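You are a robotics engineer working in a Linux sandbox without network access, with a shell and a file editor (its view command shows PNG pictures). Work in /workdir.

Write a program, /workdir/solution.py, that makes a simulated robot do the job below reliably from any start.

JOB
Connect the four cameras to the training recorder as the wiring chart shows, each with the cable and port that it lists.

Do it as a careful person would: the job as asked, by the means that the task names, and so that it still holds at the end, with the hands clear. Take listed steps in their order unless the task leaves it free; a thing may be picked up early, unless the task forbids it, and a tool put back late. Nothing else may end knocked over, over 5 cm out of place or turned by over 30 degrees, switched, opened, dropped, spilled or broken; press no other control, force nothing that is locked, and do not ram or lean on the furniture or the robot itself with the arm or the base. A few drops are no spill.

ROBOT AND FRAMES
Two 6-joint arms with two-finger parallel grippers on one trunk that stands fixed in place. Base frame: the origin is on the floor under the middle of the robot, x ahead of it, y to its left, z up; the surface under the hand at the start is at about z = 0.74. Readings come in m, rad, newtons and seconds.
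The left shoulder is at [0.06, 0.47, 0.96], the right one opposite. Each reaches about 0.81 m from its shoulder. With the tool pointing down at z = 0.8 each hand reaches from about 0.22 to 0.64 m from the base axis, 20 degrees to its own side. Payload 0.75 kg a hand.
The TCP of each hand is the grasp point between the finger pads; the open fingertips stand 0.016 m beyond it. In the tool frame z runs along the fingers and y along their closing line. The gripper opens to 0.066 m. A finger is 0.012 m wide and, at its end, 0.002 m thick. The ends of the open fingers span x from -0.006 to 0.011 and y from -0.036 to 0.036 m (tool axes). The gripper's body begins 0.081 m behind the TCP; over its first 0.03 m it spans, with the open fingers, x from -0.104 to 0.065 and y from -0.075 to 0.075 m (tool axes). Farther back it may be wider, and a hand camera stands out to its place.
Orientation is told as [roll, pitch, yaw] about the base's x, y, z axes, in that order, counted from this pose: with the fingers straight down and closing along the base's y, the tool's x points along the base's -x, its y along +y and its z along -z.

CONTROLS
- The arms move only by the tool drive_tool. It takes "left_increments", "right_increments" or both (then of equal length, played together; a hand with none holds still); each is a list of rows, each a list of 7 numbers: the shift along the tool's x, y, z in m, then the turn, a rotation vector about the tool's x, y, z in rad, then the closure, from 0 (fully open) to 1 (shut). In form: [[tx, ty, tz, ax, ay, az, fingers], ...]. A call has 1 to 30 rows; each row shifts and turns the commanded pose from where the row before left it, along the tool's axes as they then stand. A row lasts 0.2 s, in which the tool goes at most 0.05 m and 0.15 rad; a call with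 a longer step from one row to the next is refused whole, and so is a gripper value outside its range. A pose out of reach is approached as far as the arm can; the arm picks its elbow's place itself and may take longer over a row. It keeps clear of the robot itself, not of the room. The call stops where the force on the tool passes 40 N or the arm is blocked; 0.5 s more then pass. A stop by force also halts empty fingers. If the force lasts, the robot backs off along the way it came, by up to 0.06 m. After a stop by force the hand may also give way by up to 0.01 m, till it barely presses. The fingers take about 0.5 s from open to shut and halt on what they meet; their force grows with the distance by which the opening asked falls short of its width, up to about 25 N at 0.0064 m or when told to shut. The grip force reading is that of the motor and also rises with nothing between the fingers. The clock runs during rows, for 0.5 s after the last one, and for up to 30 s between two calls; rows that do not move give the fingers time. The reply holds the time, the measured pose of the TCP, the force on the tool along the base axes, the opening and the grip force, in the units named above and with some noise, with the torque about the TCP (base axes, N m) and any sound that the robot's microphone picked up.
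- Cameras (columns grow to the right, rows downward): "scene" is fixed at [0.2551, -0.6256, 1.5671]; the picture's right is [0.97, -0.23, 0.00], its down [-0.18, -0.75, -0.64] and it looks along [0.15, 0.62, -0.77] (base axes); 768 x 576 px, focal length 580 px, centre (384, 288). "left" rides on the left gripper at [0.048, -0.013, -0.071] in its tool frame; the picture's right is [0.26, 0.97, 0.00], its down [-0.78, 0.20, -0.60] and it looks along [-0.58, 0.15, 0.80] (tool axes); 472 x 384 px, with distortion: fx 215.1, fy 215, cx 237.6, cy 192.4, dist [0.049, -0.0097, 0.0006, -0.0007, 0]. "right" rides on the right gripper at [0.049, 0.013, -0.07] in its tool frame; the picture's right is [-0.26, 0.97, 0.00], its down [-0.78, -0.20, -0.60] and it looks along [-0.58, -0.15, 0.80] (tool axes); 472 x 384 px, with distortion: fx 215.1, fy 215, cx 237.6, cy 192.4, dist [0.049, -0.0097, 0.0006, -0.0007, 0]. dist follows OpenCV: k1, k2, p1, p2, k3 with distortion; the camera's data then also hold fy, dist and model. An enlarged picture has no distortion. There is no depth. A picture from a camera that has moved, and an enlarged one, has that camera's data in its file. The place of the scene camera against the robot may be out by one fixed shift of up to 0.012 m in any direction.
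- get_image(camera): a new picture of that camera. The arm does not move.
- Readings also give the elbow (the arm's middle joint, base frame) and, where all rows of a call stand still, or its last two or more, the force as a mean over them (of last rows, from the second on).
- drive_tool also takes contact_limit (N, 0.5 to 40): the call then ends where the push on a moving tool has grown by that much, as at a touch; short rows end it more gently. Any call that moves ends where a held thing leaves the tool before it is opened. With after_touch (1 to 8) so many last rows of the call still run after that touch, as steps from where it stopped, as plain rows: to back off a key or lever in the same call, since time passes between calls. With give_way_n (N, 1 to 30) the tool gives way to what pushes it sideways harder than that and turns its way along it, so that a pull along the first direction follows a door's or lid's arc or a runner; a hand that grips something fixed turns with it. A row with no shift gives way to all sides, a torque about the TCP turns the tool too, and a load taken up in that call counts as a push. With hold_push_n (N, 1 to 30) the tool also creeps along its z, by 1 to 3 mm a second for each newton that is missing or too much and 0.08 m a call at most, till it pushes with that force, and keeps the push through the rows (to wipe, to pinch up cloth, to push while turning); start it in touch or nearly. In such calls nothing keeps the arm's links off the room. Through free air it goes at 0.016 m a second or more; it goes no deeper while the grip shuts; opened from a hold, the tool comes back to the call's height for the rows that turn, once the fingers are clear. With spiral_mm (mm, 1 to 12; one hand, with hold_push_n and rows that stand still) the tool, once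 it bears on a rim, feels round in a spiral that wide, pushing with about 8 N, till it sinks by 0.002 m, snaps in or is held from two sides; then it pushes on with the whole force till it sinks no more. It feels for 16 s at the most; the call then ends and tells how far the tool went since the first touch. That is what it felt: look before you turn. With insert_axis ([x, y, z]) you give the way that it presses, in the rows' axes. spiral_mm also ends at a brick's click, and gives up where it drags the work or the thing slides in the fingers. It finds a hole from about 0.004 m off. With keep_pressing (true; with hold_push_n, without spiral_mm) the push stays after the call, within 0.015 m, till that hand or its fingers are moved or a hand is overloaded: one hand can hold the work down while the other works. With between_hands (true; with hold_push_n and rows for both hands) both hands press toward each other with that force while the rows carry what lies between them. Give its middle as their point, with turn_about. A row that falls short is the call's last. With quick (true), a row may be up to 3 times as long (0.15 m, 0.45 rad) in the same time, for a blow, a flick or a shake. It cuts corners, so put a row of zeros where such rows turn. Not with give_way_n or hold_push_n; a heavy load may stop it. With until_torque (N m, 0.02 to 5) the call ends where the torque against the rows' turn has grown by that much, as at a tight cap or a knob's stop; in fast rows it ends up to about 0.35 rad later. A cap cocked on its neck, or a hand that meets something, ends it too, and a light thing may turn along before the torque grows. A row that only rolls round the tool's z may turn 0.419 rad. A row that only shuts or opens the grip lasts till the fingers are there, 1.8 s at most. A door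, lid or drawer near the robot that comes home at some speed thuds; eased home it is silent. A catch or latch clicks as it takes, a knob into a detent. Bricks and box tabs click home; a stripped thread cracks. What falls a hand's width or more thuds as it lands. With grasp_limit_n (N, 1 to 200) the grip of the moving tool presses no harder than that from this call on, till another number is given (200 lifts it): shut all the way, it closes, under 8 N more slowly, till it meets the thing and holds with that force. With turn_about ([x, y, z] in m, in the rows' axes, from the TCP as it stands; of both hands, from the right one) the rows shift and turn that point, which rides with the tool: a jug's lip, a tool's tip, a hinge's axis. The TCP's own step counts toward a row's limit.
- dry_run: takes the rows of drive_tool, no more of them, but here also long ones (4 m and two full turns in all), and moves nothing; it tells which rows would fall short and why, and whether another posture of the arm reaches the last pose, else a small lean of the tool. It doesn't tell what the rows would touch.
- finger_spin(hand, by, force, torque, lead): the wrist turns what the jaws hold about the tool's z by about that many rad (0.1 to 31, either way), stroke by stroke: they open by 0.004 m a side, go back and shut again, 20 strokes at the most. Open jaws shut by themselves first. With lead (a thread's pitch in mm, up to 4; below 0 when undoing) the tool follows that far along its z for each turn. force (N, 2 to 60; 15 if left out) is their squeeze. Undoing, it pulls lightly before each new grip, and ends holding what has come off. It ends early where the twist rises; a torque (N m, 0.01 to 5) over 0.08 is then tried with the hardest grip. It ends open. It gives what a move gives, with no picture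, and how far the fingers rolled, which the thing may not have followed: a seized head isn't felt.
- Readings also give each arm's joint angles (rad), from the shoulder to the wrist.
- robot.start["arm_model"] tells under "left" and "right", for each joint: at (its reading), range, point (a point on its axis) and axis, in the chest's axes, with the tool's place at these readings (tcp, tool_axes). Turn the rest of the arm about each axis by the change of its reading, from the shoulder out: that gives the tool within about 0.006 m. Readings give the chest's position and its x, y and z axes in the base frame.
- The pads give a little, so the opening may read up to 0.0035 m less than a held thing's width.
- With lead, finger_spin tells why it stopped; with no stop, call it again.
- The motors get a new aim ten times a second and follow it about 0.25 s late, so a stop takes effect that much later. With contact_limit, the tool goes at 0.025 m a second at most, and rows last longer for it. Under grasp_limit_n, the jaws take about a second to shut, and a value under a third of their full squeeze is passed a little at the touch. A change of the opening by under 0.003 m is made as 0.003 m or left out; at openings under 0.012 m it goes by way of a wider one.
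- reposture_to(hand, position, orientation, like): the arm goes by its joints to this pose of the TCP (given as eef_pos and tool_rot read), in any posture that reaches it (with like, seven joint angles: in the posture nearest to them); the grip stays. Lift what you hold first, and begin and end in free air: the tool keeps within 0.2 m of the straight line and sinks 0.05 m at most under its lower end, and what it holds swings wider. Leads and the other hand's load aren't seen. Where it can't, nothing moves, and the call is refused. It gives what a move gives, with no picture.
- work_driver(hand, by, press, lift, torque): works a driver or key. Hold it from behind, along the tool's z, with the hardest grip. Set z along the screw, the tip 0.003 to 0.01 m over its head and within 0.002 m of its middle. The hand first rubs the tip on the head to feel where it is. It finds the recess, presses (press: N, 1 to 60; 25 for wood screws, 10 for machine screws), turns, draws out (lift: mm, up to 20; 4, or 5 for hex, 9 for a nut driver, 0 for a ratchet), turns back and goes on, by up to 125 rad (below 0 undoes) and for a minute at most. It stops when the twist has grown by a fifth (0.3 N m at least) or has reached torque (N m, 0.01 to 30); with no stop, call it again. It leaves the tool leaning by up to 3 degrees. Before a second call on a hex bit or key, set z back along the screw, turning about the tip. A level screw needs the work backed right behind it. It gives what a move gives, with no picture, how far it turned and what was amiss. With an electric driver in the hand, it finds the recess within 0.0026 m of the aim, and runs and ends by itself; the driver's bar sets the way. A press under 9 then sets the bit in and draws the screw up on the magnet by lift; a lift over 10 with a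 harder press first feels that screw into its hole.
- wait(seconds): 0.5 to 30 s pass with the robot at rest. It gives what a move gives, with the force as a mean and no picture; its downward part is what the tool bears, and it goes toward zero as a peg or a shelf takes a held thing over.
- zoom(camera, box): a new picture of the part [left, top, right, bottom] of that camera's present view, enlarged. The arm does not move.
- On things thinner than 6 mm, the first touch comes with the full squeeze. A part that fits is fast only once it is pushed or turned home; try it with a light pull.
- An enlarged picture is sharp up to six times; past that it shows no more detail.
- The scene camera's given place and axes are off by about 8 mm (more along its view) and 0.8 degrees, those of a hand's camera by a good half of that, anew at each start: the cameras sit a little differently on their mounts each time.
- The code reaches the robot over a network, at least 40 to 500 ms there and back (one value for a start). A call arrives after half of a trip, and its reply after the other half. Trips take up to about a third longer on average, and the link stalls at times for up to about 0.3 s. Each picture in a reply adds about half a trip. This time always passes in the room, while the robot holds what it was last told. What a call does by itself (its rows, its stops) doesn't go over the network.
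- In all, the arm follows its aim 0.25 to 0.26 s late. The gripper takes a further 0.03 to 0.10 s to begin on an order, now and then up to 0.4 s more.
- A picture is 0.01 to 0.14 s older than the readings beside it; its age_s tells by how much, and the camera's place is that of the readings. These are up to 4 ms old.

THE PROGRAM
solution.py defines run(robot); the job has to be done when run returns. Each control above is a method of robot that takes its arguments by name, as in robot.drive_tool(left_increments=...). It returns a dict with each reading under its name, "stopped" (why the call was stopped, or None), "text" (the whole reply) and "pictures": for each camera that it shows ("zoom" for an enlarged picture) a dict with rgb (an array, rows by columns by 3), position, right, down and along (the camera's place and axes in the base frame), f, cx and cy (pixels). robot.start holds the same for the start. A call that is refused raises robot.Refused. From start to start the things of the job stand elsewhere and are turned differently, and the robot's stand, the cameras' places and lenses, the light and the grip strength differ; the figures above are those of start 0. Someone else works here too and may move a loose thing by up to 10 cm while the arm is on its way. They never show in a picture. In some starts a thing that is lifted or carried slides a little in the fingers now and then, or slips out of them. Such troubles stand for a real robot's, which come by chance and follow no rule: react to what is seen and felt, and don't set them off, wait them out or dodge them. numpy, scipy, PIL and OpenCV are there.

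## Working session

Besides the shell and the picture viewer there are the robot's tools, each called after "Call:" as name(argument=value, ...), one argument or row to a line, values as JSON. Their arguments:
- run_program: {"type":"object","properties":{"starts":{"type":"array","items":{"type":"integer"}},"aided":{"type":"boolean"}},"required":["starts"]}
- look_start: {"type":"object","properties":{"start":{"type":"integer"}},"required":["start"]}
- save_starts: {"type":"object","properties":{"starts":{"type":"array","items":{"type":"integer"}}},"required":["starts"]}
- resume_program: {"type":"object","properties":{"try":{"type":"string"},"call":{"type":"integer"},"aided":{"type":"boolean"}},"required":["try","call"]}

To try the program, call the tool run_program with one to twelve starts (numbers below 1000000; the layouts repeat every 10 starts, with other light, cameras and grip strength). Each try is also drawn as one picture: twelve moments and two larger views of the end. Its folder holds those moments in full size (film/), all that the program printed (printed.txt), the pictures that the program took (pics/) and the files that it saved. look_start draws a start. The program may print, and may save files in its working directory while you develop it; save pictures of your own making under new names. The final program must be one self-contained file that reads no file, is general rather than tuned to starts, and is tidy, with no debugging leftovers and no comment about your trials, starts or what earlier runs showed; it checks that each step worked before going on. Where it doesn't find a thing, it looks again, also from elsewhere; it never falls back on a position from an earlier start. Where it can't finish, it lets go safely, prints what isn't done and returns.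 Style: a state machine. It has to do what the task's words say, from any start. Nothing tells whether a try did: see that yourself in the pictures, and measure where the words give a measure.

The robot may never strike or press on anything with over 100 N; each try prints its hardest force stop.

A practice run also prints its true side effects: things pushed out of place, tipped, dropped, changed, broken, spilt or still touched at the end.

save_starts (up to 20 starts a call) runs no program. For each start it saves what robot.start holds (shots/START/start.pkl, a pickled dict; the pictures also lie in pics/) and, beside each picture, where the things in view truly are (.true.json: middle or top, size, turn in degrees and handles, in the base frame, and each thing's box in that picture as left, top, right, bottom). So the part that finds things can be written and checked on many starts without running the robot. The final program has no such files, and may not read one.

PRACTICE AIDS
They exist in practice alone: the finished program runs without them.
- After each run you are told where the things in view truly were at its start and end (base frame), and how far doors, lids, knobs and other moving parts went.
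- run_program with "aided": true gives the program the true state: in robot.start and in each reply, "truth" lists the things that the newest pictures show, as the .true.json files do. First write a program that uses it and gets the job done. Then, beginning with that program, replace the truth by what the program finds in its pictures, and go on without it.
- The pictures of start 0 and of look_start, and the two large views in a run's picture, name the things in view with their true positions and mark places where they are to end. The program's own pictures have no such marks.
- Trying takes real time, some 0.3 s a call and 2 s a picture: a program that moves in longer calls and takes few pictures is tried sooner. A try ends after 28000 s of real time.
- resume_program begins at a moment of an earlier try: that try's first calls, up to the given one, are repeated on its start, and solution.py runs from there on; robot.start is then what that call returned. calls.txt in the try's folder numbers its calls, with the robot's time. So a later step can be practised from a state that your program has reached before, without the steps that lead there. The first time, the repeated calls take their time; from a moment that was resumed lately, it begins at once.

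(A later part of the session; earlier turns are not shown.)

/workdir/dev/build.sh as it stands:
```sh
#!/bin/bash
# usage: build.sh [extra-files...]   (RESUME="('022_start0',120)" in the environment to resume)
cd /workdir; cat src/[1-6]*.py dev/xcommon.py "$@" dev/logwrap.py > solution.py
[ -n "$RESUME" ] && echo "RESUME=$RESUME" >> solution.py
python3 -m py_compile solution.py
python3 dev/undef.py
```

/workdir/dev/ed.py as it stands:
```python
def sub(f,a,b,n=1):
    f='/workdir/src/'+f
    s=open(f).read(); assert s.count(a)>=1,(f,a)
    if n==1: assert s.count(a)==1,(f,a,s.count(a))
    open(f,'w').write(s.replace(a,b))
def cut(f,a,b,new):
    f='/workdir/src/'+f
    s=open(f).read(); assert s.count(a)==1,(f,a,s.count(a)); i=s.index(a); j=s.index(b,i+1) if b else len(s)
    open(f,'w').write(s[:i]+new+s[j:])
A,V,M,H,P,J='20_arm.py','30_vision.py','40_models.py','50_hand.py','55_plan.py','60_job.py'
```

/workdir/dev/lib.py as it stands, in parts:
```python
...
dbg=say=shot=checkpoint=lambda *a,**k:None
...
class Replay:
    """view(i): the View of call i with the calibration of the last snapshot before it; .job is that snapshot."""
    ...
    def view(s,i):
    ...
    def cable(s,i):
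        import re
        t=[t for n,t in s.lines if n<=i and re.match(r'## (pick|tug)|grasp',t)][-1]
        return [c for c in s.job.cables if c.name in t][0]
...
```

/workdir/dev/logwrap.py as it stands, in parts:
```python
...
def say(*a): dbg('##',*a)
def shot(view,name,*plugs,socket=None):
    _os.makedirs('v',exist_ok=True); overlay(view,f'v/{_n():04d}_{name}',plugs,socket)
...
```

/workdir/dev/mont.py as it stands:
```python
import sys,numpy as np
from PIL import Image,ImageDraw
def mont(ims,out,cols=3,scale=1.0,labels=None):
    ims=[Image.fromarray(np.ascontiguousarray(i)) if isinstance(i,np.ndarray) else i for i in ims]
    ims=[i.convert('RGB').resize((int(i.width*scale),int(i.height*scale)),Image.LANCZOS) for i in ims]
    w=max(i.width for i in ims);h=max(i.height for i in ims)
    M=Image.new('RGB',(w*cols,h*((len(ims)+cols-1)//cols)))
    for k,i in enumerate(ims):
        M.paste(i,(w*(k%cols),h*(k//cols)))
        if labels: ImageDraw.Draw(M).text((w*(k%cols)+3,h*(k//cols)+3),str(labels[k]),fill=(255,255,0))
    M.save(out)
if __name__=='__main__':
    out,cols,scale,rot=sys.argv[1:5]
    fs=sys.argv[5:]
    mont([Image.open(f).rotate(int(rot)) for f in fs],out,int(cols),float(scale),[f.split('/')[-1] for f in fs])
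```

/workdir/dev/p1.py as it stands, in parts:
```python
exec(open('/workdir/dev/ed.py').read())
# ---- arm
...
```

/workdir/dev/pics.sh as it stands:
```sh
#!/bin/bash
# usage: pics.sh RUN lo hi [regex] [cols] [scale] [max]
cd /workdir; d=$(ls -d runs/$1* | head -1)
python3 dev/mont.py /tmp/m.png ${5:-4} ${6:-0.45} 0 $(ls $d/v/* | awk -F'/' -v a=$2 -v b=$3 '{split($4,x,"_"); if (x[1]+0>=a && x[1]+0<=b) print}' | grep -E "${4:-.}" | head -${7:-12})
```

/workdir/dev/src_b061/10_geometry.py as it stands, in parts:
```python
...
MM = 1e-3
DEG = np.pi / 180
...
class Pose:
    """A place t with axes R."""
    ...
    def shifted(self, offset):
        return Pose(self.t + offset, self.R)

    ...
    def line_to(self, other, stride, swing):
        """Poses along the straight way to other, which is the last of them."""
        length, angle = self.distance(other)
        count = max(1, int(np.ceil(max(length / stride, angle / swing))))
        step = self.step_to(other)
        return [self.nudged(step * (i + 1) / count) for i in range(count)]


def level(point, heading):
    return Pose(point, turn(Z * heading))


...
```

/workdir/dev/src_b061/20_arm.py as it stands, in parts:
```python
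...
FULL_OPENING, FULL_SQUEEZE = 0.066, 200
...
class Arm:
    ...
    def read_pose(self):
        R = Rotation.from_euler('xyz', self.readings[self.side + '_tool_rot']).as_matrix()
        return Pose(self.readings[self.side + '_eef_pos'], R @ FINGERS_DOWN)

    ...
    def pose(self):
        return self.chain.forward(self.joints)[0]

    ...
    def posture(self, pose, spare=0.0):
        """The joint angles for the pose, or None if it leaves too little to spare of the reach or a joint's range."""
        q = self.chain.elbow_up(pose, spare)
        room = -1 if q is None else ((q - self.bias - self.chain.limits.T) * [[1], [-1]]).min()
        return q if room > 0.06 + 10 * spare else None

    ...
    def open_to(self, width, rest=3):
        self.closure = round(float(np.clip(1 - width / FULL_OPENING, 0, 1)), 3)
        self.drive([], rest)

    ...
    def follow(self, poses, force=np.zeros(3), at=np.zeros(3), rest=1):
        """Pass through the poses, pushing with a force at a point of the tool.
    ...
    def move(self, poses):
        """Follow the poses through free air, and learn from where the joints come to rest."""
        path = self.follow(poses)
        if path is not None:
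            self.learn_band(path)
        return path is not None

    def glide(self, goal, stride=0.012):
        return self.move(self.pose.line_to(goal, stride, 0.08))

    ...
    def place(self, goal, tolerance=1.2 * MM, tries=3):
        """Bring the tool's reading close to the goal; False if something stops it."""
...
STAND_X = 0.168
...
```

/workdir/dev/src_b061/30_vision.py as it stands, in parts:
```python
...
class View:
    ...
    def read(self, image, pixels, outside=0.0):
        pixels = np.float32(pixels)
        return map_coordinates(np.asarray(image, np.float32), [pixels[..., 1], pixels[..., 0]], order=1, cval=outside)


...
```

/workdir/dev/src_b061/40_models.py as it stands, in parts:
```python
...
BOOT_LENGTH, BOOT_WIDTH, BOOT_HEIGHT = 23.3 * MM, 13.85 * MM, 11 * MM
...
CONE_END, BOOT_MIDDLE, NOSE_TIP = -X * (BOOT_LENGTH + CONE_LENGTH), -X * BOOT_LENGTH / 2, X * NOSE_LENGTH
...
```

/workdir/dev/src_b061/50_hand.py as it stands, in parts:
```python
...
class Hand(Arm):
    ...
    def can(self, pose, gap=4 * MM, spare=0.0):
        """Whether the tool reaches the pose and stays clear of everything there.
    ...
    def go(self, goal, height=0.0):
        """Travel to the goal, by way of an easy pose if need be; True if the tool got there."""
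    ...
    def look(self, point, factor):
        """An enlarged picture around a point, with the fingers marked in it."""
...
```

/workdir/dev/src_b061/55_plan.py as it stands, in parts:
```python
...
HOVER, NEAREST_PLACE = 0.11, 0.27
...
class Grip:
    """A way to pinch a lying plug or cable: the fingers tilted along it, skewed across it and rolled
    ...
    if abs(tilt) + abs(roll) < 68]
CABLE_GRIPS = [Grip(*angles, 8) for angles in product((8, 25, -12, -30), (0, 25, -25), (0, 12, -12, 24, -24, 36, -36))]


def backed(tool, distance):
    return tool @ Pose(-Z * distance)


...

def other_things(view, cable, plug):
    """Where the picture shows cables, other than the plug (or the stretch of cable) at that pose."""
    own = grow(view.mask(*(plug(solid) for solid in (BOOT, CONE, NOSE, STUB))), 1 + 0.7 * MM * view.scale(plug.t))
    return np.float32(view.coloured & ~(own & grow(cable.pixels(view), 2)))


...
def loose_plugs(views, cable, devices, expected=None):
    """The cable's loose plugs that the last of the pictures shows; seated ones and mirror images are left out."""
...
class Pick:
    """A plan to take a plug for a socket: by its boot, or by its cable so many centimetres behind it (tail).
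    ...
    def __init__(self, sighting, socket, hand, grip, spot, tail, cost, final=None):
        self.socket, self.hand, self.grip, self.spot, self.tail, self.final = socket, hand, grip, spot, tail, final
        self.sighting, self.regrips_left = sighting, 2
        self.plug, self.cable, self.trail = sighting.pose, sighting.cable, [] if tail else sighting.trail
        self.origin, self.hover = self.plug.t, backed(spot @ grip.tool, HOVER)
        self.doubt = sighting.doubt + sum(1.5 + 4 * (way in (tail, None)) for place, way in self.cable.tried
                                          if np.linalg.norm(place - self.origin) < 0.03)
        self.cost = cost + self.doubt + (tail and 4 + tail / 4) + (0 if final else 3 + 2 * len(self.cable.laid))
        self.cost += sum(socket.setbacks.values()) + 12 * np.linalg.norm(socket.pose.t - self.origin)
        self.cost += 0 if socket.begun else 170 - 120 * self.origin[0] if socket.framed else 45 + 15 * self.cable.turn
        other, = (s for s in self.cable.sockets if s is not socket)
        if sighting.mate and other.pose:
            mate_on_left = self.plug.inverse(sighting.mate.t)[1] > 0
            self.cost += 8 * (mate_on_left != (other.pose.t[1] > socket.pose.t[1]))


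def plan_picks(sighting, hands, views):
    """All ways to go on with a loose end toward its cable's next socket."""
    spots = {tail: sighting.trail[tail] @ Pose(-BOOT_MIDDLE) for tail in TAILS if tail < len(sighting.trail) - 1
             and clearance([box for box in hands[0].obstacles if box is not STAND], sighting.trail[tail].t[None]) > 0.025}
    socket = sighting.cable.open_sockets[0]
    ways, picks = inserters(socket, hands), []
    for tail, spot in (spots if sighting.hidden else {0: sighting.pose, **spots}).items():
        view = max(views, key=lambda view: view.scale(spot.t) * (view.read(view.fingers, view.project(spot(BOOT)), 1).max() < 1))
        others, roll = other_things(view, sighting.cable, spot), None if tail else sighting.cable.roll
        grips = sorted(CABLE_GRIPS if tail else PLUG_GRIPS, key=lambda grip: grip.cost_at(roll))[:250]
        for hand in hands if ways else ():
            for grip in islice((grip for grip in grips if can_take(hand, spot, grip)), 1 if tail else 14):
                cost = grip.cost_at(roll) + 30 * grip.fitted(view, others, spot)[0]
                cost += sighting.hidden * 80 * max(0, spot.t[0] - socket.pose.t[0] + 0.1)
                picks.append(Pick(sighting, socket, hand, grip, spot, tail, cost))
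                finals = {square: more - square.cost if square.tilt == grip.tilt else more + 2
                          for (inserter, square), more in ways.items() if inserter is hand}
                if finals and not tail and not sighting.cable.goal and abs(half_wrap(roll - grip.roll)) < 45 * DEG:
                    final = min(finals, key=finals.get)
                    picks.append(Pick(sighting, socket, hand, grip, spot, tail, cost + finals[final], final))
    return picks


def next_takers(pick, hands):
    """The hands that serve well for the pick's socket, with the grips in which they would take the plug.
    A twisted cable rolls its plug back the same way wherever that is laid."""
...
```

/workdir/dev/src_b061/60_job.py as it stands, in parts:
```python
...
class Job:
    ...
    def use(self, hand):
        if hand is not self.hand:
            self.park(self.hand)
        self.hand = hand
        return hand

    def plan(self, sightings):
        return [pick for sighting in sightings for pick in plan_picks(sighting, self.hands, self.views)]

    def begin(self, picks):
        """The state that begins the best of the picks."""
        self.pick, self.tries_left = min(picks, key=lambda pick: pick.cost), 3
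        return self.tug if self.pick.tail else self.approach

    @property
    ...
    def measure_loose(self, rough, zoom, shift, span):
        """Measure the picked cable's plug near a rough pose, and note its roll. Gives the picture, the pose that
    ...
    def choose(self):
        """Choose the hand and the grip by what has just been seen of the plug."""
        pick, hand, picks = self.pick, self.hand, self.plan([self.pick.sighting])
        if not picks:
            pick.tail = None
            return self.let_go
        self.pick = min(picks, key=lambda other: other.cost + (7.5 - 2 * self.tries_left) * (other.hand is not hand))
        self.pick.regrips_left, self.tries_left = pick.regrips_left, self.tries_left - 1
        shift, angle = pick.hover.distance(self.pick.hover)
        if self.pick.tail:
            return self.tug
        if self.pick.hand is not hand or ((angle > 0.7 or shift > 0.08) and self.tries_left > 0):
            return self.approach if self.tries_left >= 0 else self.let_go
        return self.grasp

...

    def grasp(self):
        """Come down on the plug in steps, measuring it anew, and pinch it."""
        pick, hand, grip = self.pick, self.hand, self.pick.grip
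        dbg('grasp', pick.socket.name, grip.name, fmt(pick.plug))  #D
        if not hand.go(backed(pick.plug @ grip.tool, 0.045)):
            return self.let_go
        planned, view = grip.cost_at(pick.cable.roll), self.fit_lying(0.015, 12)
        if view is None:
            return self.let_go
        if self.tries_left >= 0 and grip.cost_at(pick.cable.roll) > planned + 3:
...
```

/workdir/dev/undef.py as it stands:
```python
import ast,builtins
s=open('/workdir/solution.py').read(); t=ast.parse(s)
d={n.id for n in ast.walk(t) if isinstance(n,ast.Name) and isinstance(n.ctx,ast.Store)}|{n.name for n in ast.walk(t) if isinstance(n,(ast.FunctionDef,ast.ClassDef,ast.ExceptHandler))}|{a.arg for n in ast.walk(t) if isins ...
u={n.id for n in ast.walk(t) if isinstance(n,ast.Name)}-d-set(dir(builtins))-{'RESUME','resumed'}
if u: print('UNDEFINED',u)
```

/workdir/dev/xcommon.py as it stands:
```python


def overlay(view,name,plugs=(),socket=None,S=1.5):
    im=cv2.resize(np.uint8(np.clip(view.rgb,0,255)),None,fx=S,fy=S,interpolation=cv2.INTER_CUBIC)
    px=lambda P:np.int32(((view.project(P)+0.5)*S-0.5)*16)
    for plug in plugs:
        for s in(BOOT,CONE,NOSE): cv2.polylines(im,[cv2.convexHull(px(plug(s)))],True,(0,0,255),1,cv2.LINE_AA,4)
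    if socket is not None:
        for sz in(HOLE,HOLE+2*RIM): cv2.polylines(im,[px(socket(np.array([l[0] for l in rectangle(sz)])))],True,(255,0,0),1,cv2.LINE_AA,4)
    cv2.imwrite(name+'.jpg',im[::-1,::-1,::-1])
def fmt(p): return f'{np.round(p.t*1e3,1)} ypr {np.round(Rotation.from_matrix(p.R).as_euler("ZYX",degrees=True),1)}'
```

View /tmp/m.png

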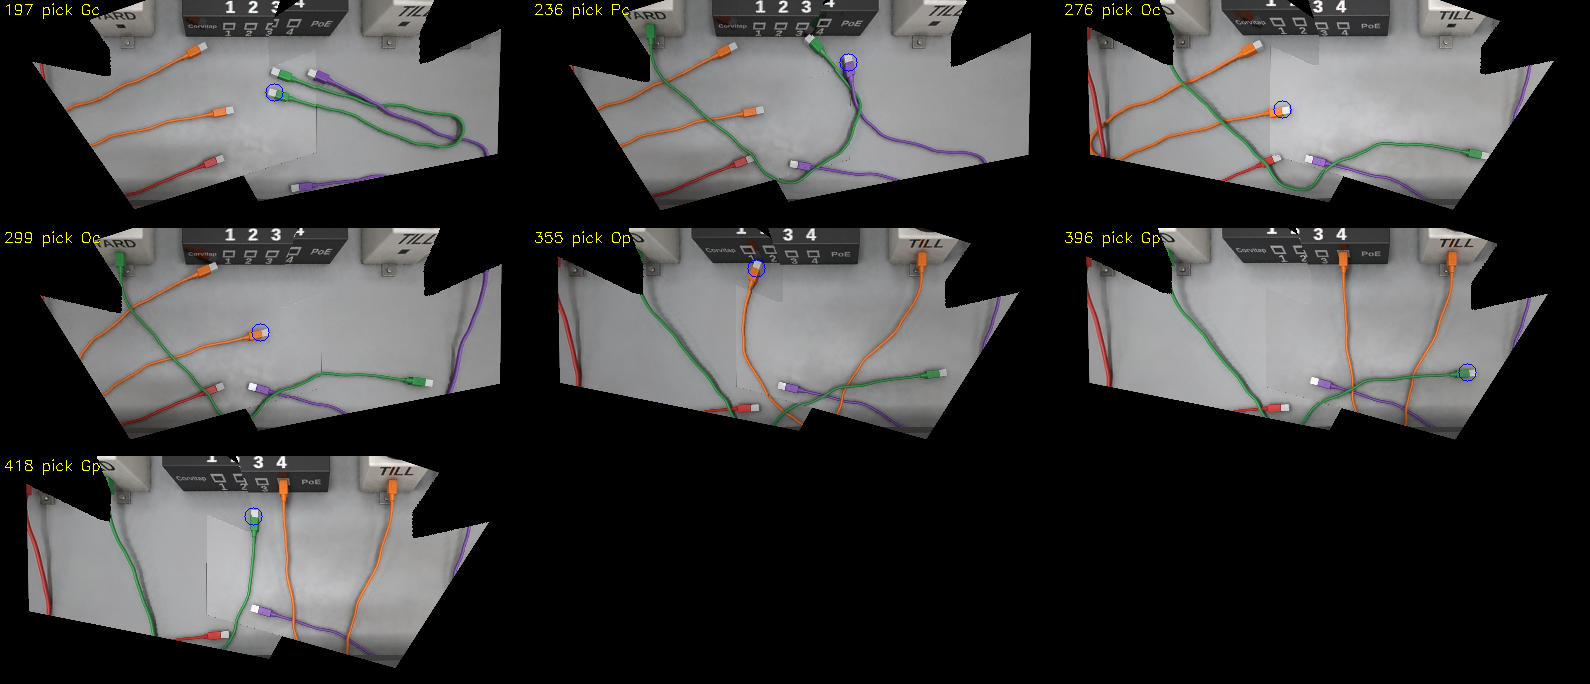

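```bash
cd /workdir; cat > /tmp/e.py <<'EOF'
exec(open('/workdir/dev/ed.py').read())
sub(P,"""CABLE_GRIPS = [Grip(*angles, 8) for angles in product((8, 25, -12, -30), (0, 25, -25), (0, 12, -12, 24, -24, 36, -36))]
""","""CABLE_GRIPS = [Grip(*angles, 8) for angles in product((8, 25, -12, -30), (0, 25, -25), (0, 12, -12, 24, -24, 36, -36))]
RAKE, RAKE_BEFORE = Grip(38), STAND_X + 0.045
""")
sub(P,"""def other_things(view, cable, plug):""","""def rake_spot(plug):
    \"\"\"Where to aim the grip that rakes a plug off the stand: facing that, the fingers' lowest corner over the boot.\"\"\"
    return level(plug(BOOT_MIDDLE) - X * 6 * MM, np.pi) @ Pose(-BOOT_MIDDLE)


def other_things(view, cable, plug):""")
sub(P,"""        self.cost += 0 if socket.begun else 170 - 120 * self.origin[0] if socket.framed else 45 + 15 * self.cable.turn
""","""        urgent = socket.begun or (grip is RAKE and self.doubt < 8)
        self.cost += 0 if urgent else 170 - 120 * self.origin[0] if socket.framed else 45 + 15 * self.cable.turn
""")
sub(P,"""                    picks.append(Pick(sighting, socket, hand, grip, spot, tail, cost + finals[final], final))
    return picks
""","""                    picks.append(Pick(sighting, socket, hand, grip, spot, tail, cost + finals[final], final))
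    spot = rake_spot(sighting.pose)
    if sighting.cable.seats and not sighting.hidden and sighting.pose(BOOT_MIDDLE)[0] < RAKE_BEFORE:
        picks += [Pick(sighting, socket, hand, RAKE, spot, 0, 0) for hand in hands if hand.can((spot @ RAKE.tool).shifted(X * 0.01), 0)]
    return picks
""")
sub(J,"""        return self.tug if self.pick.tail else self.approach
""","""        return self.rake if self.pick.grip is RAKE else self.tug if self.pick.tail else self.approach
""")
sub(J,"""        if self.pick.tail:
            return self.tug
        if self.pick.hand""","""        if self.pick.tail or self.pick.grip is RAKE:
            return self.begin([self.pick])
        if self.pick.hand""")
sub(J,"""    def grasp(self):
""","""    def rake(self):
        \"\"\"Draw a plug away from the foot of the stand with the shut fingertips. The fingers cannot get round it there,
        and other cables would sweep it over the bench's edge.\"\"\"
        pick, hand = self.pick, self.use(self.pick.hand)
        say('rake', pick.socket.name, hand.side, np.round(pick.plug.t[:2], 3), round(pick.plug.heading / DEG), round(pick.cost, 1))  #D
        hand.open_to(FULL_OPENING, 0)
        measured = hand.go(backed(pick.spot @ RAKE.tool, 0.05)) and self.measure_loose(pick.plug, 2.8, 0.015, 12)
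        if measured:
            tool = (rake_spot(measured[1]) @ RAKE.tool).shifted(Z * (BOOT_HEIGHT - MM))
            hand.open_to(0)
            hand.place(backed(tool, 8 * MM), 1.5 * MM, 2)
            hand.follow(hand.pose.line_to(tool, 3 * MM, 0.1), -Z * 2)
            dbg('on', np.round((hand.pose.t - tool.t) * 1e3, 1), fmt(hand.pose))  #D
            shot(hand.look(tool.t, 2.8), 'rake')  #D
            hand.follow(hand.pose.line_to(Pose([RAKE_BEFORE + 0.06, *tool.t[1:]], tool.R), 8 * MM, 0.1), -Z * 2)
            dbg('raked', np.round((hand.pose.t - tool.t) * 1e3, 1))  #D
            shot(hand.look(hand.pose.t, 2.8), 'raked')  #D
            hand.glide(backed(hand.pose, 0.02))
            hand.open_to(FULL_OPENING, 0)
        return self.let_go

    def grasp(self):
""")
EOF
python3 /tmp/e.py; cat > dev/res.py <<'EOF'
def resumed(job):
    job.picks_left=max(job.picks_left,40)
    global TIME_CAP
    TIME_CAP=job.hand.readings['time_s']+MORE
    return job.survey if any(c.open_sockets for c in job.cables) else job.inspect
MORE=20
EOF
cat > /tmp/t.py <<'EOF'
exec(open('/workdir/dev/lib.py').read())
R=Replay('061_start239'); v=R.view(171); job=R.job
red=[c for c in job.cables if c.name=='red'][0]
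job.views=[v]
s=loose_plugs([v],red,job.devices)
for p in sorted(job.plan(s),key=lambda p:p.cost)[:6]: print(p.hand.side,p.grip.name,p.tail,round(p.cost,1),fmt(p.spot@p.grip.tool), p.hand.posture(p.spot@p.grip.tool)*57.3)
EOF
python3 /tmp/t.py; RESUME="[('061_start239',169),('061_start233',355),('061_start229',169)]" dev/build.sh dev/res.py; grep -n -- "-- survey" runs/061_start229/dbg.txt | head -8
```

```text
left (38, 0, 0) 0 6.8 [193.5 153.9 758.7] ypr [ -0.  38. 180.] [  50.9   38.   106.2   31.7   65.6 -150.1]
70:[82] -- survey t 146 cpu 9
94:[106] -- survey t 182 cpu 11
118:[128] -- survey t 214 cpu 13
123:[132] -- survey t 221 cpu 14
160:[169] -- survey t 275 cpu 18
197:[208] -- survey t 340 cpu 22
218:[232] -- survey t 379 cpu 26
256:[272] -- survey t 442 cpu 30
```

Call:
resume_program(
  try="061_start239",
  call=169,
)

```text
start 239: the program ran to its end; ended at 274 s after 17 calls; force stops 0; side effects: none; picture: runs/062_start239/film.png
truly, at the start (base frame, m): red network cable middle [0.222, 0.334, 0.744]; red plug middle [0.184, 0.15, 0.745], turned 177.0 degrees; red plug middle [0.227, 0.155, 0.745], turned 173.0 degrees; green network cable middle [0.388, -0.323, 0.743]; green plug middle [0.375, -0.149, 0.745], turned 12.0 degrees; green plug middle [0.422, -0.139, 0.745], turned 12.0 degrees; orange network cable middle [0.32, 0.281, 0.744]; orange plug middle [0.38, 0.107, 0.745], turned -156.0 degrees; orange plug middle [0.422, 0.128, 0.745], turned -152.0 degrees; purple network cable middle [0.282, -0.201, 0.743]; purple plug middle [0.291, -0.017, 0.745], turned -10.0 degrees; purple plug middle [0.338, -0.026, 0.745], turned -10.0 degrees
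truly, at the end (base frame, m): red network cable middle [0.221, 0.379, 0.747]; red plug middle [0.19, 0.155, 0.745], turned -171.0 degrees; red plug middle [0.457, 0.38, 0.772], turned -90.0 degrees; green network cable middle [0.388, -0.323, 0.743]; green plug middle [0.375, -0.149, 0.745], turned 12.0 degrees; green plug middle [0.422, -0.139, 0.745], turned 12.0 degrees; orange network cable middle [0.306, 0.271, 0.743]; orange plug middle [0.297, 0.073, 0.745], turned -173.0 degrees; orange plug middle [0.423, 0.124, 0.745], turned -155.0 degrees; purple network cable middle [0.282, -0.201, 0.743]; purple plug middle [0.291, -0.017, 0.745], turned -10.0 degrees; purple plug middle [0.338, -0.026, 0.745], turned -10.0 degrees
Not done: the purple cable's camera is not connected.
Not done: the purple cable's recorder port is not connected.
Not done: the orange cable's camera is not connected.
Not done: the orange cable's recorder port is not connected.
Not done: the green cable's camera is not connected.
Not done: the green cable's recorder port is not connected.
Not done: the red cable's recorder port is not connected.
```

```bash
cd /workdir; cat runs/062_start239/dbg.txt | cut -c1-220; dev/pics.sh 062_start239 0 999 'lying|rake' 3 0.7
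```

```text
[169] -- survey t 241 cpu 1
[171] survey left 0 0.11 [('purple', 0, 0.298, -0.009, 80), ('purple', 0, 0.345, -0.018, 80), ('orange', 0, 0.303, 0.06, -80), ('orange', 0, 0.431, 0.114, -64), ('red', 0, 0.194, 0.142, -80)]
[173] survey left 0 -0.11 [('purple', 0, 0.301, -0.01, 80), ('purple', 0, 0.349, -0.019, 80), ('orange', 2.2, 0.306, 0.06, -84), ('green', 0, 0.382, -0.142, 104), ('green', 0, 0.429, -0.132, 104)]
[173] -- rake t 248 cpu 3
[173] ## rake the red cable's recorder port left [0.194 0.142] -80 6.8
[175] lying 157 1.0 [197.4 144.3 744.5] ypr [-80.8  -0.7   0.3]
[178] on [2.5 0.6 0.5] [199.5 156.4 768. ] ypr [   0.    38.2 -180. ]
[180] raked [74.   1.2 -2.4]
[182] -- let_go t 264 cpu 4
[182] ## let go
[184] -- survey t 266 cpu 4
[184] -- finish t 266 cpu 4
```

View /tmp/m.png

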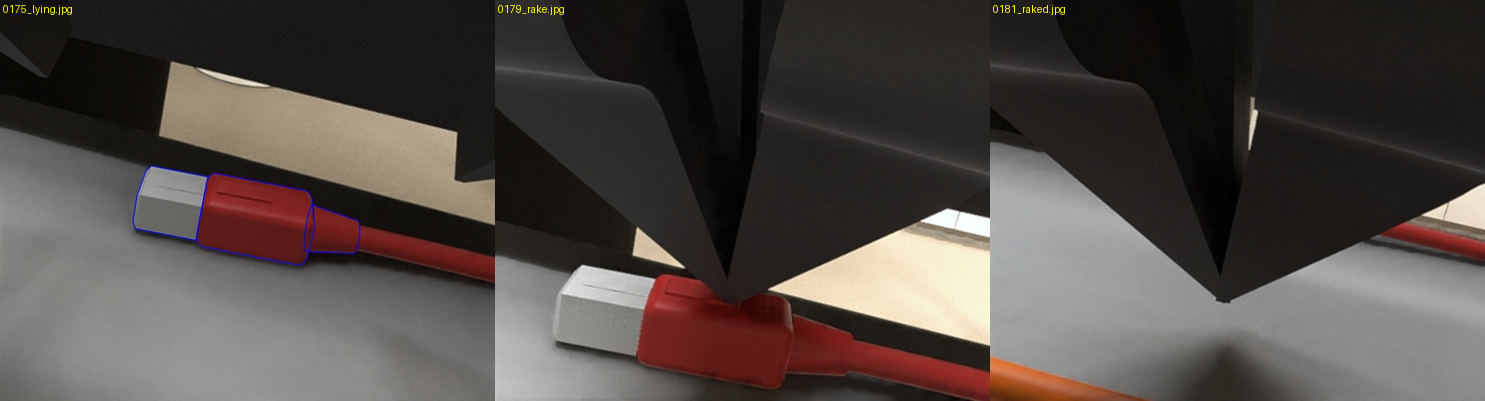

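```bash
cd /workdir; cat > /tmp/e.py <<'EOF'
exec(open('/workdir/dev/ed.py').read())
cut(P,"def rake_spot(plug):","def other_things(",'''def rake_spot(plug):
    """Where to aim the grip that rakes a plug off the stand: facing that, just beyond the plug's cable."""
    return level(plug(CONE_END - X * 8 * MM) - X * 0.011, np.pi) @ Pose(-BOOT_MIDDLE)


''')
cut(J,"            tool = (rake_spot(measured[1])","            hand.glide(backed(hand.pose, 0.02))","""            tool = rake_spot(measured[1]) @ RAKE.tool
            hand.open_to(0)
            hand.place(tool.shifted([8 * MM, 0, 0.016]), 1.5 * MM, 2)
            hand.move([tool.shifted(np.array([x, 0, z]) * MM) for x, z in ((5, 12.5), (2.5, 9), (1, 6), (0, 3), (0, 0))])
            dbg('on', np.round((hand.pose.t - tool.t) * 1e3, 1), fmt(hand.pose), fmt(hand.read_pose))  #D
            shot(hand.look(tool.t, 2.8), 'rake')  #D
            way = [Pose([x, tool.t[1], tool.t[2] - 2 * MM], tool.R) for x in np.arange(hand.pose.t[0] + MM, RAKE_BEFORE + 0.06, 8 * MM)]
            hand.follow(way, -Z * 2)
            dbg('raked', np.round((hand.pose.t - tool.t) * 1e3, 1))  #D
            shot(hand.look(hand.pose.t, 2.8), 'raked')  #D
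""")
sub(J,"hand.go(backed(pick.spot @ RAKE.tool, 0.05))","hand.go(backed(pick.spot @ RAKE.tool, 0.06))")
sub(P,"hand.can((spot @ RAKE.tool).shifted(X * 0.01), 0)","hand.can(backed(spot @ RAKE.tool, 0.06))")
EOF
python3 /tmp/e.py; RESUME="[('061_start239',169),('061_start233',355),('061_start229',169)]" dev/build.sh dev/res.py
```

```text
(no output)
```

Call:
resume_program(
  try="061_start239",
  call=169,
)

```text
start 239: the program ran to its end; ended at 274 s after 17 calls; force stops 0; side effects: none; picture: runs/063_start239/film.png
truly, at the start (base frame, m): red network cable middle [0.222, 0.334, 0.744]; red plug middle [0.184, 0.15, 0.745], turned 177.0 degrees; red plug middle [0.227, 0.155, 0.745], turned 173.0 degrees; green network cable middle [0.388, -0.323, 0.743]; green plug middle [0.375, -0.149, 0.745], turned 12.0 degrees; green plug middle [0.422, -0.139, 0.745], turned 12.0 degrees; orange network cable middle [0.32, 0.281, 0.744]; orange plug middle [0.38, 0.107, 0.745], turned -156.0 degrees; orange plug middle [0.422, 0.128, 0.745], turned -152.0 degrees; purple network cable middle [0.282, -0.201, 0.743]; purple plug middle [0.291, -0.017, 0.745], turned -10.0 degrees; purple plug middle [0.338, -0.026, 0.745], turned -10.0 degrees
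truly, at the end (base frame, m): red network cable middle [0.229, 0.367, 0.747]; red plug middle [0.262, 0.157, 0.745], turned -147.0 degrees; red plug middle [0.457, 0.38, 0.772], turned -90.0 degrees; green network cable middle [0.388, -0.323, 0.743]; green plug middle [0.375, -0.149, 0.745], turned 12.0 degrees; green plug middle [0.422, -0.139, 0.745], turned 12.0 degrees; orange network cable middle [0.306, 0.271, 0.743]; orange plug middle [0.297, 0.073, 0.745], turned -173.0 degrees; orange plug middle [0.423, 0.124, 0.745], turned -155.0 degrees; purple network cable middle [0.282, -0.201, 0.743]; purple plug middle [0.291, -0.017, 0.745], turned -10.0 degrees; purple plug middle [0.338, -0.026, 0.745], turned -10.0 degrees
Not done: the purple cable's camera is not connected.
Not done: the purple cable's recorder port is not connected.
Not done: the orange cable's camera is not connected.
Not done: the orange cable's recorder port is not connected.
Not done: the green cable's camera is not connected.
Not done: the green cable's recorder port is not connected.
Not done: the red cable's recorder port is not connected.
```

```bash
cd /workdir; tail -n +4 runs/063_start239/dbg.txt | cut -c1-220; dev/pics.sh 063_start239 0 999 'lying|rake' 3 0.6
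```

```text
[173] -- rake t 248 cpu 3
[173] ## rake the red cable's recorder port left [0.194 0.142] -80 6.8
[175] lying 156 1.0 [197.1 144.4 744.6] ypr [-81.6   0.   -0.1]
[178]    [text] left hand out of reach, approached as far as the arm can: row 2 (row 2: the arm would meet the robot's body; short by 0.005 m and 0.0 rad)
[178] on [ 5.8 -0.3 13.8] [193.4 185.  771.7] ypr [ -0.1  37.9 180. ] [186.2 190.3 768.2] ypr [  -4.4   36.1 -179. ]
[180] raked [63.9 -2.9  2.8]
[182] -- let_go t 264 cpu 4
[182] ## let go
[184] -- survey t 266 cpu 4
[184] -- finish t 266 cpu 4
```

View /tmp/m.png

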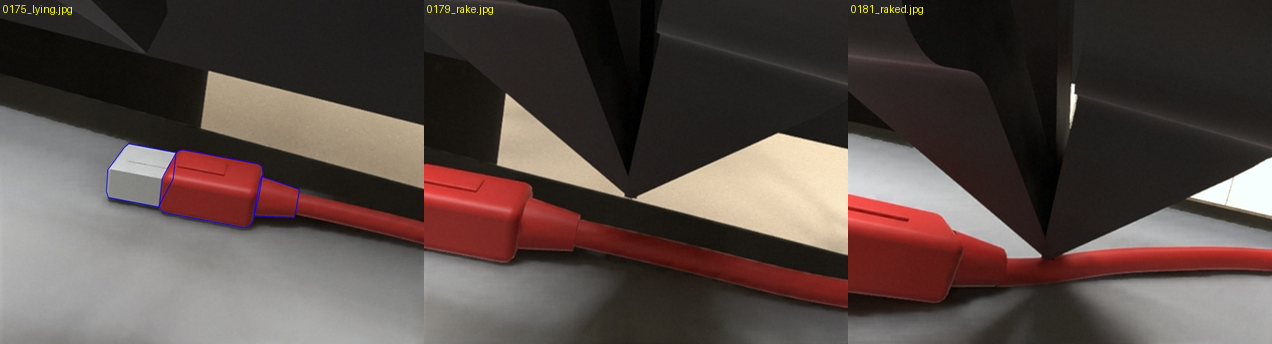

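```bash
cd /workdir; cp src/55_plan.py /tmp/p_hook.py; cp src/60_job.py /tmp/j_hook.py; cat > /tmp/e.py <<'EOF'
exec(open('/workdir/dev/ed.py').read())
sub(P,"level(plug(CONE_END - X * 8 * MM) - X * 0.011, np.pi)","level(plug(BOOT_MIDDLE) - X * 6 * MM, np.pi)")
cut(J,"            tool = rake_spot(measured[1])","            dbg('raked'","""            tool = (rake_spot(measured[1]) @ RAKE.tool).shifted(Z * (BOOT_HEIGHT - 4 * MM))
            hand.open_to(0)
            hand.place(tool.shifted([4 * MM, 0, 0.012]), 1.5 * MM, 2)
            hand.follow(hand.pose.line_to(tool, 3 * MM, 0.1), -Z * 4)
            dbg('on', np.round((hand.pose.t - tool.t) * 1e3, 1), fmt(hand.pose), fmt(hand.read_pose))  #D
            shot(hand.look(tool.t, 2.8), 'rake')  #D
            way = [Pose([x, *tool.t[1:]], tool.R) for x in np.arange(hand.pose.t[0] + MM, RAKE_BEFORE + 0.06, 8 * MM)]
            hand.follow(way, -Z * 4)
""")
EOF
python3 /tmp/e.py; RESUME="[('061_start239',169),('061_start233',355),('061_start229',169)]" dev/build.sh dev/res.py
```

```text
(no output)
```

Call:
resume_program(
  try="061_start239",
  call=169,
)

```text
start 239: the program ran to its end; ended at 274 s after 17 calls; force stops 0; side effects: none; picture: runs/064_start239/film.png
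truly, at the start (base frame, m): red network cable middle [0.222, 0.334, 0.744]; red plug middle [0.184, 0.15, 0.745], turned 177.0 degrees; red plug middle [0.227, 0.155, 0.745], turned 173.0 degrees; green network cable middle [0.388, -0.323, 0.743]; green plug middle [0.375, -0.149, 0.745], turned 12.0 degrees; green plug middle [0.422, -0.139, 0.745], turned 12.0 degrees; orange network cable middle [0.32, 0.281, 0.744]; orange plug middle [0.38, 0.107, 0.745], turned -156.0 degrees; orange plug middle [0.422, 0.128, 0.745], turned -152.0 degrees; purple network cable middle [0.282, -0.201, 0.743]; purple plug middle [0.291, -0.017, 0.745], turned -10.0 degrees; purple plug middle [0.338, -0.026, 0.745], turned -10.0 degrees
truly, at the end (base frame, m): red network cable middle [0.226, 0.376, 0.747]; red plug middle [0.204, 0.151, 0.745], turned -171.0 degrees; red plug middle [0.457, 0.38, 0.772], turned -90.0 degrees; green network cable middle [0.388, -0.323, 0.743]; green plug middle [0.375, -0.149, 0.745], turned 12.0 degrees; green plug middle [0.422, -0.139, 0.745], turned 12.0 degrees; orange network cable middle [0.306, 0.271, 0.743]; orange plug middle [0.297, 0.073, 0.745], turned -173.0 degrees; orange plug middle [0.423, 0.124, 0.745], turned -155.0 degrees; purple network cable middle [0.282, -0.201, 0.743]; purple plug middle [0.291, -0.017, 0.745], turned -10.0 degrees; purple plug middle [0.338, -0.026, 0.745], turned -10.0 degrees
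Not done: the purple cable's camera is not connected.
Not done: the purple cable's recorder port is not connected.
Not done: the orange cable's camera is not connected.
Not done: the orange cable's recorder port is not connected.
Not done: the green cable's camera is not connected.
Not done: the green cable's recorder port is not connected.
Not done: the red cable's recorder port is not connected.
```

```bash
cd /workdir; cp /tmp/p_hook.py src/55_plan.py; cp /tmp/j_hook.py src/60_job.py; cat > /tmp/e.py <<'EOF'
exec(open('/workdir/dev/ed.py').read())
cut(P,"def rake_spot(plug):","def other_things(",'''def rake_spot(plug, twist=0.0):
    """Where to aim the grip that rakes a plug off the stand: facing that, just beyond the plug's cable."""
    return level(plug(CONE_END - X * 6 * MM) - X * 0.01, np.pi + twist) @ Pose(-BOOT_MIDDLE)


''')
cut(J,"            tool = rake_spot(measured[1])","            dbg('raked'","""            tool = rake_spot(measured[1], hand.pose.heading - hand.read_pose.heading) @ RAKE.tool
            hand.open_to(0)
            hand.place(tool.shifted([0.012, 0, 0.015]), 1.5 * MM, 2)
            hand.move([tool.shifted(np.array([x, 0, z]) * MM) for x, z in ((9, 12), (6, 9.5), (3.5, 7), (1.5, 4), (0, 1))])
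            dbg('on', np.round((hand.pose.t - tool.t) * 1e3, 1), fmt(hand.pose), fmt(hand.read_pose))  #D
            down = Pose([hand.pose.t[0], tool.t[1], tool.t[2] - 2 * MM], tool.R)
            hand.follow(hand.pose.line_to(down, 3 * MM, 0.1), -Z * 2)
            shot(hand.look(tool.t, 2.8), 'rake')  #D
            hand.follow(down.line_to(down.shifted(X * (NEAREST_PLACE - down.t[0])), 8 * MM, 0.1), -Z * 2)
""")
EOF
python3 /tmp/e.py; RESUME="[('061_start239',169),('061_start233',355),('061_start229',169)]" dev/build.sh dev/res.py; python3 dev/story.py 061_start224 60 860 3 560; python3 dev/brief.py 061_start224 | cut -c1-150
```

```text
== 061_start224
 order ['red','green','purple','orange'] [['purple','green']]
71 Gc R (25,-15,0) r [.412 -.05 ] 76 g l >(304.2-26.893.5)
94 Pc R (25,0,0) r [.283 -.073] 96 g l >(34.1-6.189.6)
121 Rc L (21,0,0) d21 [.292 .049] -112 g l e HOME
161 Gc R (25,0,0) r [.299 -.029] 96 g l >(31.8.9.)
185 Gc L (21,0,0) d21 [.308 .078] 88 g l e HOME
224 Pc R (25,0,0) d25 [.335 -.062] 88 g l e HOME
263 Oc L (21,0,0) r [.388 .156] -108 g l >(35.-10.-9.)
286 Oc R (21,0,9) d21 [.378 -.069] -84
289 Oc R (25,54,-9) d25 [.38 -.064] -83 g l e HOME
329 Gp L (25,0,0) d25 [.45 .019] -24 g l e not home [1.8 -.6 -.5] e HOME
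384 Rp L (25,-15,0) d25 [.312 .273] -56 g l e HOME
426 Pp R (17,0,17) r [.249 -.136] 72 g l >(31.2.6.)
450 Pp L (17,0,0) d17 [.305 .023] 64 g l e HOME
496 tug Op L 22 (8,0,0) [.458 .143] 88. w.0024 >(37.36.75.)
```

View /tmp/m.png

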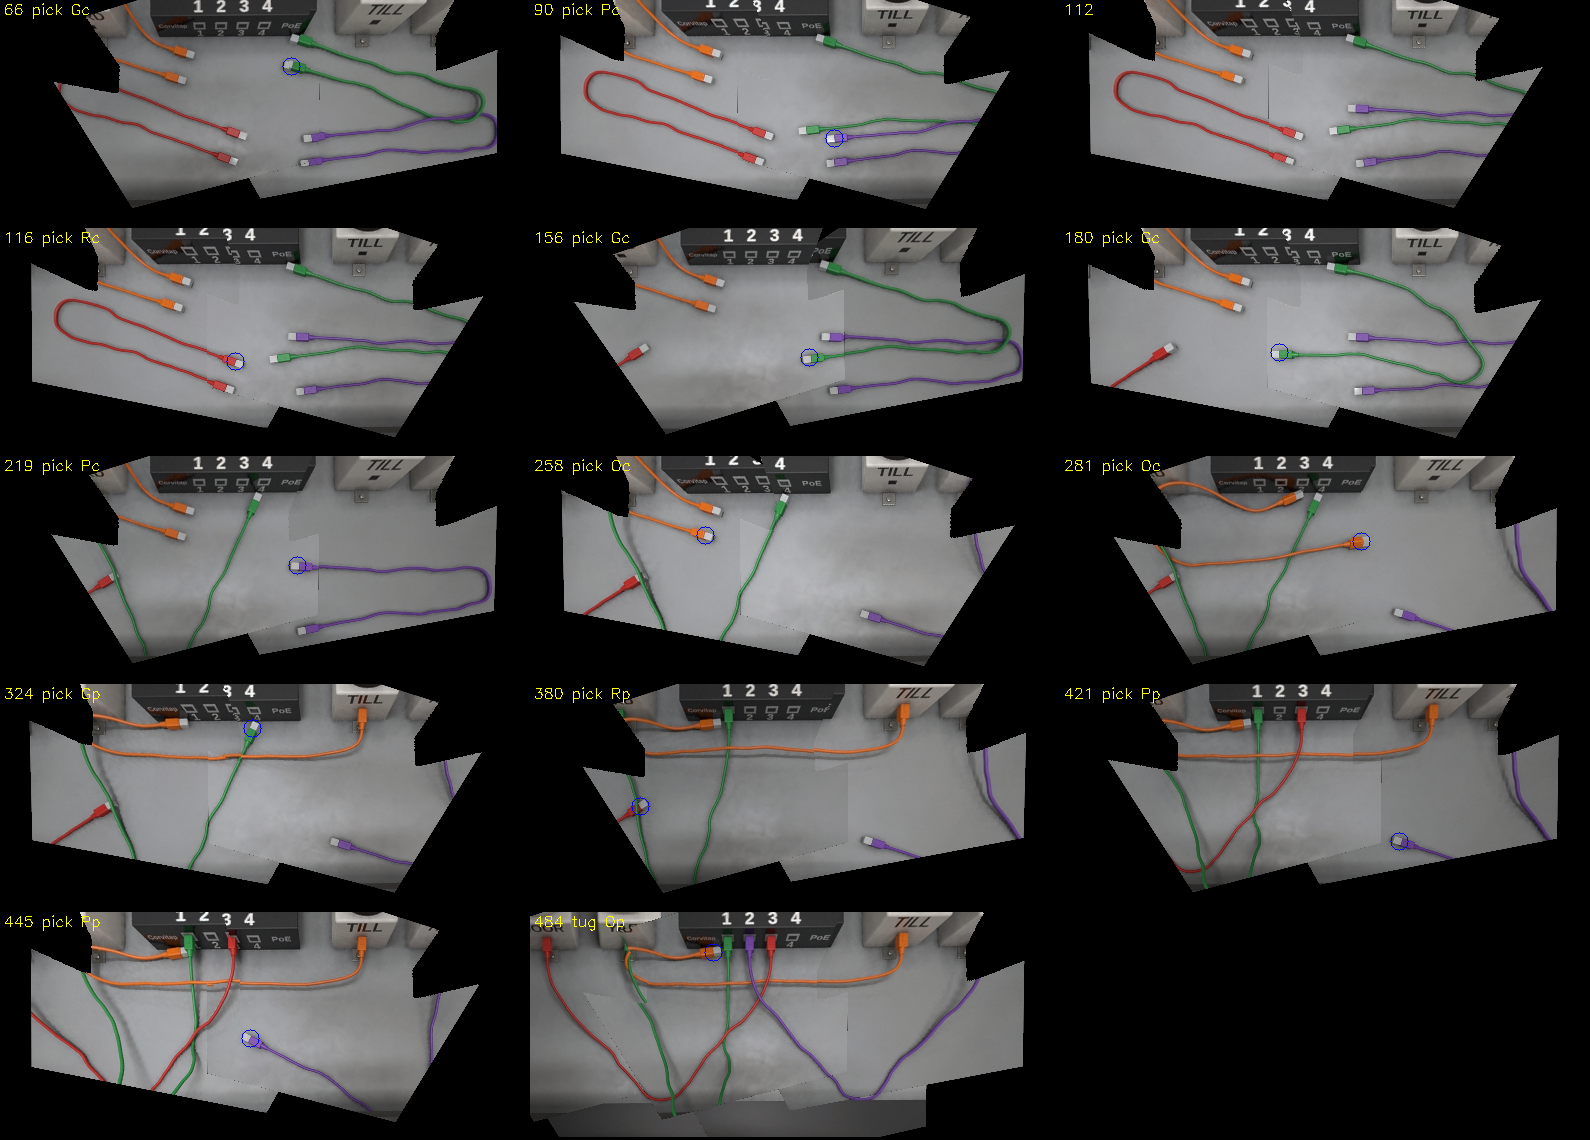

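```bash
cd /workdir; dev/pics.sh 061_start224 0 70 'sort' 2 0.9; cp /tmp/m.png /tmp/m1.png; python3 dev/story.py 061_start214 230 600 3 500; python3 dev/brief.py 061_start214 | cut -c1-150 | tail -12
```

```text
187 Gc L (21,0,0) d21 [.309 .079] 88 g
200 Gc L (21,0,0) d21 [.309 .076] 88 g l e HOME
239 Pc R (25,0,0) d25 [.326 -.054] 88 g l e HOME
281 Oc L (21,0,0) r [.386 .152] -108 g l >(35.-10.-9.)
304 Oc R (21,15,0) d21 [.367 -.073] -88 g l >(33.-18.-75.)
327 Oc R (21,0,-9) d21 [.348 -.134] -92 g l RG >(349.2-134.-94.4) g l RG >(354.8-131.-91.7) g l e HOME
401 Op L (32,15,0) d32 [.453 .059] -48 g l e HOME
438 tug Gp L 5 (8,0,0) [.45 .019] -24. w.0048 >(41.-6.-45.) !stop
459 Gp L (32,15,0) d32 [.452 -.069] -36 g l e HOME
497 Rp L (21,0,0) d21 [.312 .275] -56 g l e HOME
538 Pp R (25,15,9) r [.246 -.133] 76 g l >(37..3.)
563 Pp L (25,-15,0) d25 [.359 .007] 48 g l e HOME
```

View /tmp/m1.png

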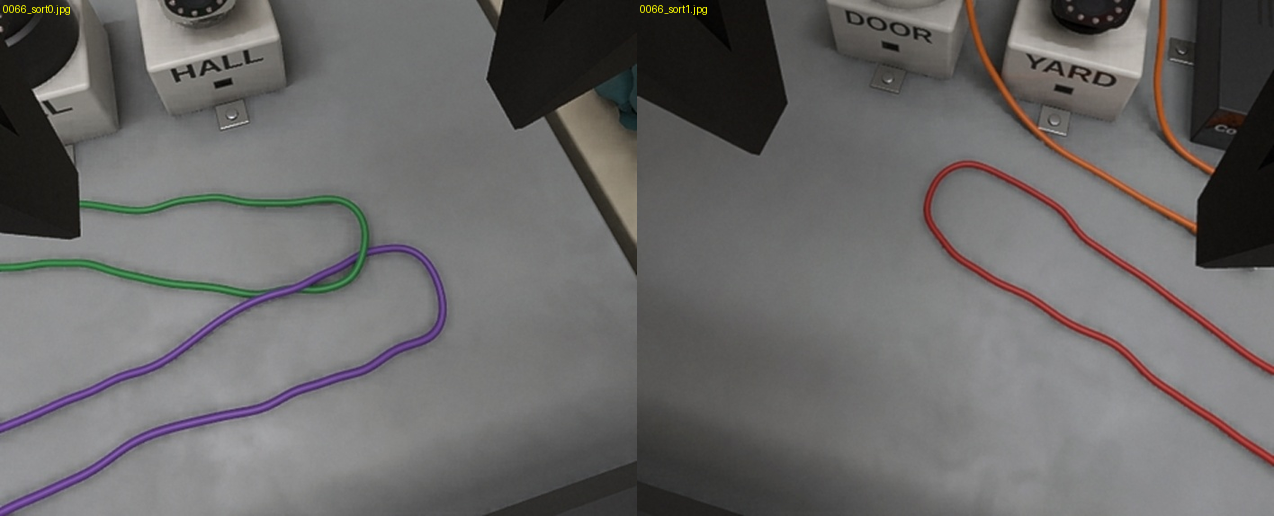

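View /tmp/m.png

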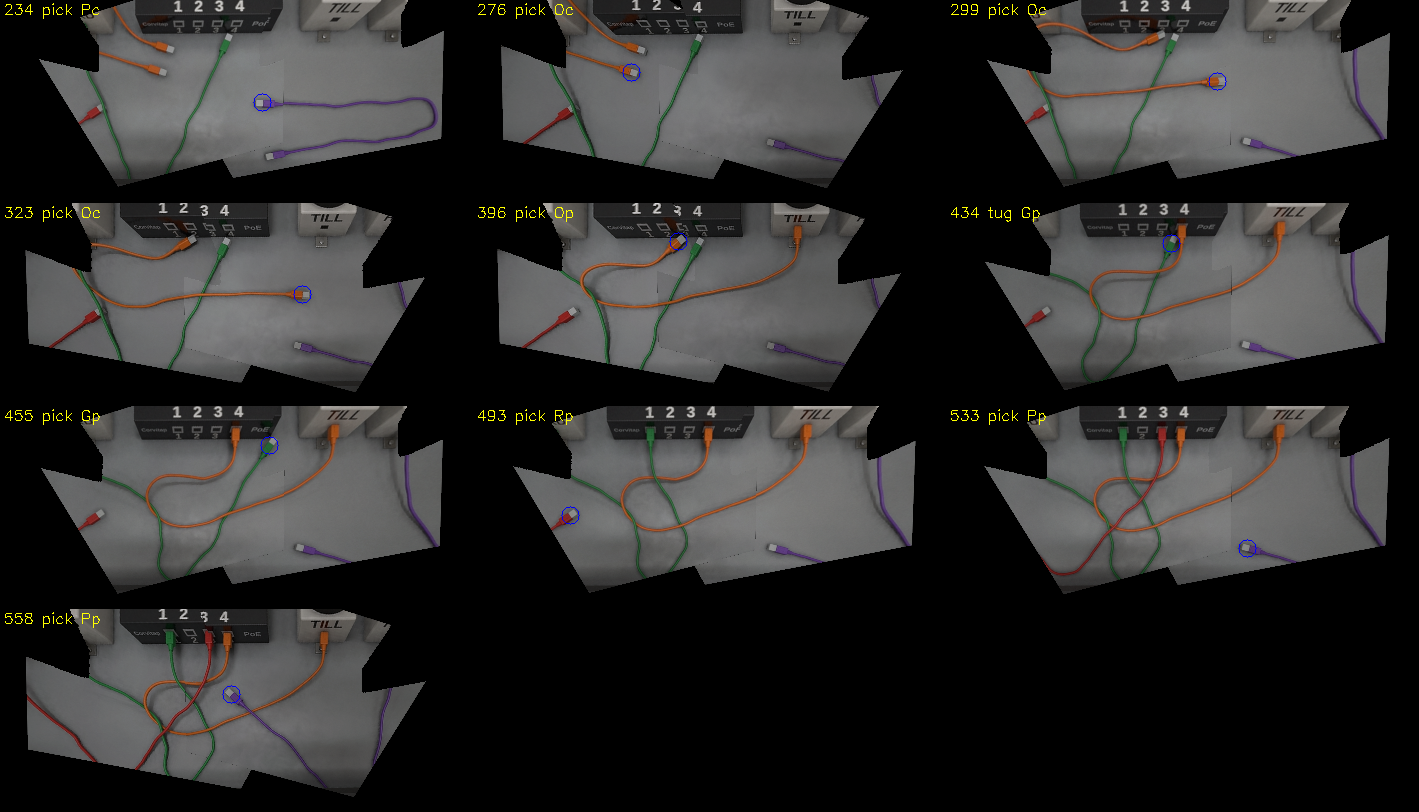

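```bash
cd /workdir; cat dev/cr2.py | head -30
```

```text
exec(open('/workdir/dev/lib.py').read())
for d in sorted(glob.glob('/workdir/runs/060*')+glob.glob('/workdir/runs/059*')+glob.glob('/workdir/runs/055*'),key=lambda d:d[-1]):
    R=Replay(d.split('/')[-1]); n=[n for n,t in R.lines if t.startswith('## order')]
    if not n: continue
    z=[i+1 for i,e in enumerate(R.log) if e[0]=='zoom']
    vs=[R.view(i) for i in [i for i in z if i<=n[0]][-2:]]
    print(d[-3:],[(u.name[0]+l.name[0],np.round(p[:2]*100).tolist()) for (u,l),p in crossings(vs,R.job.cables).items()])
```

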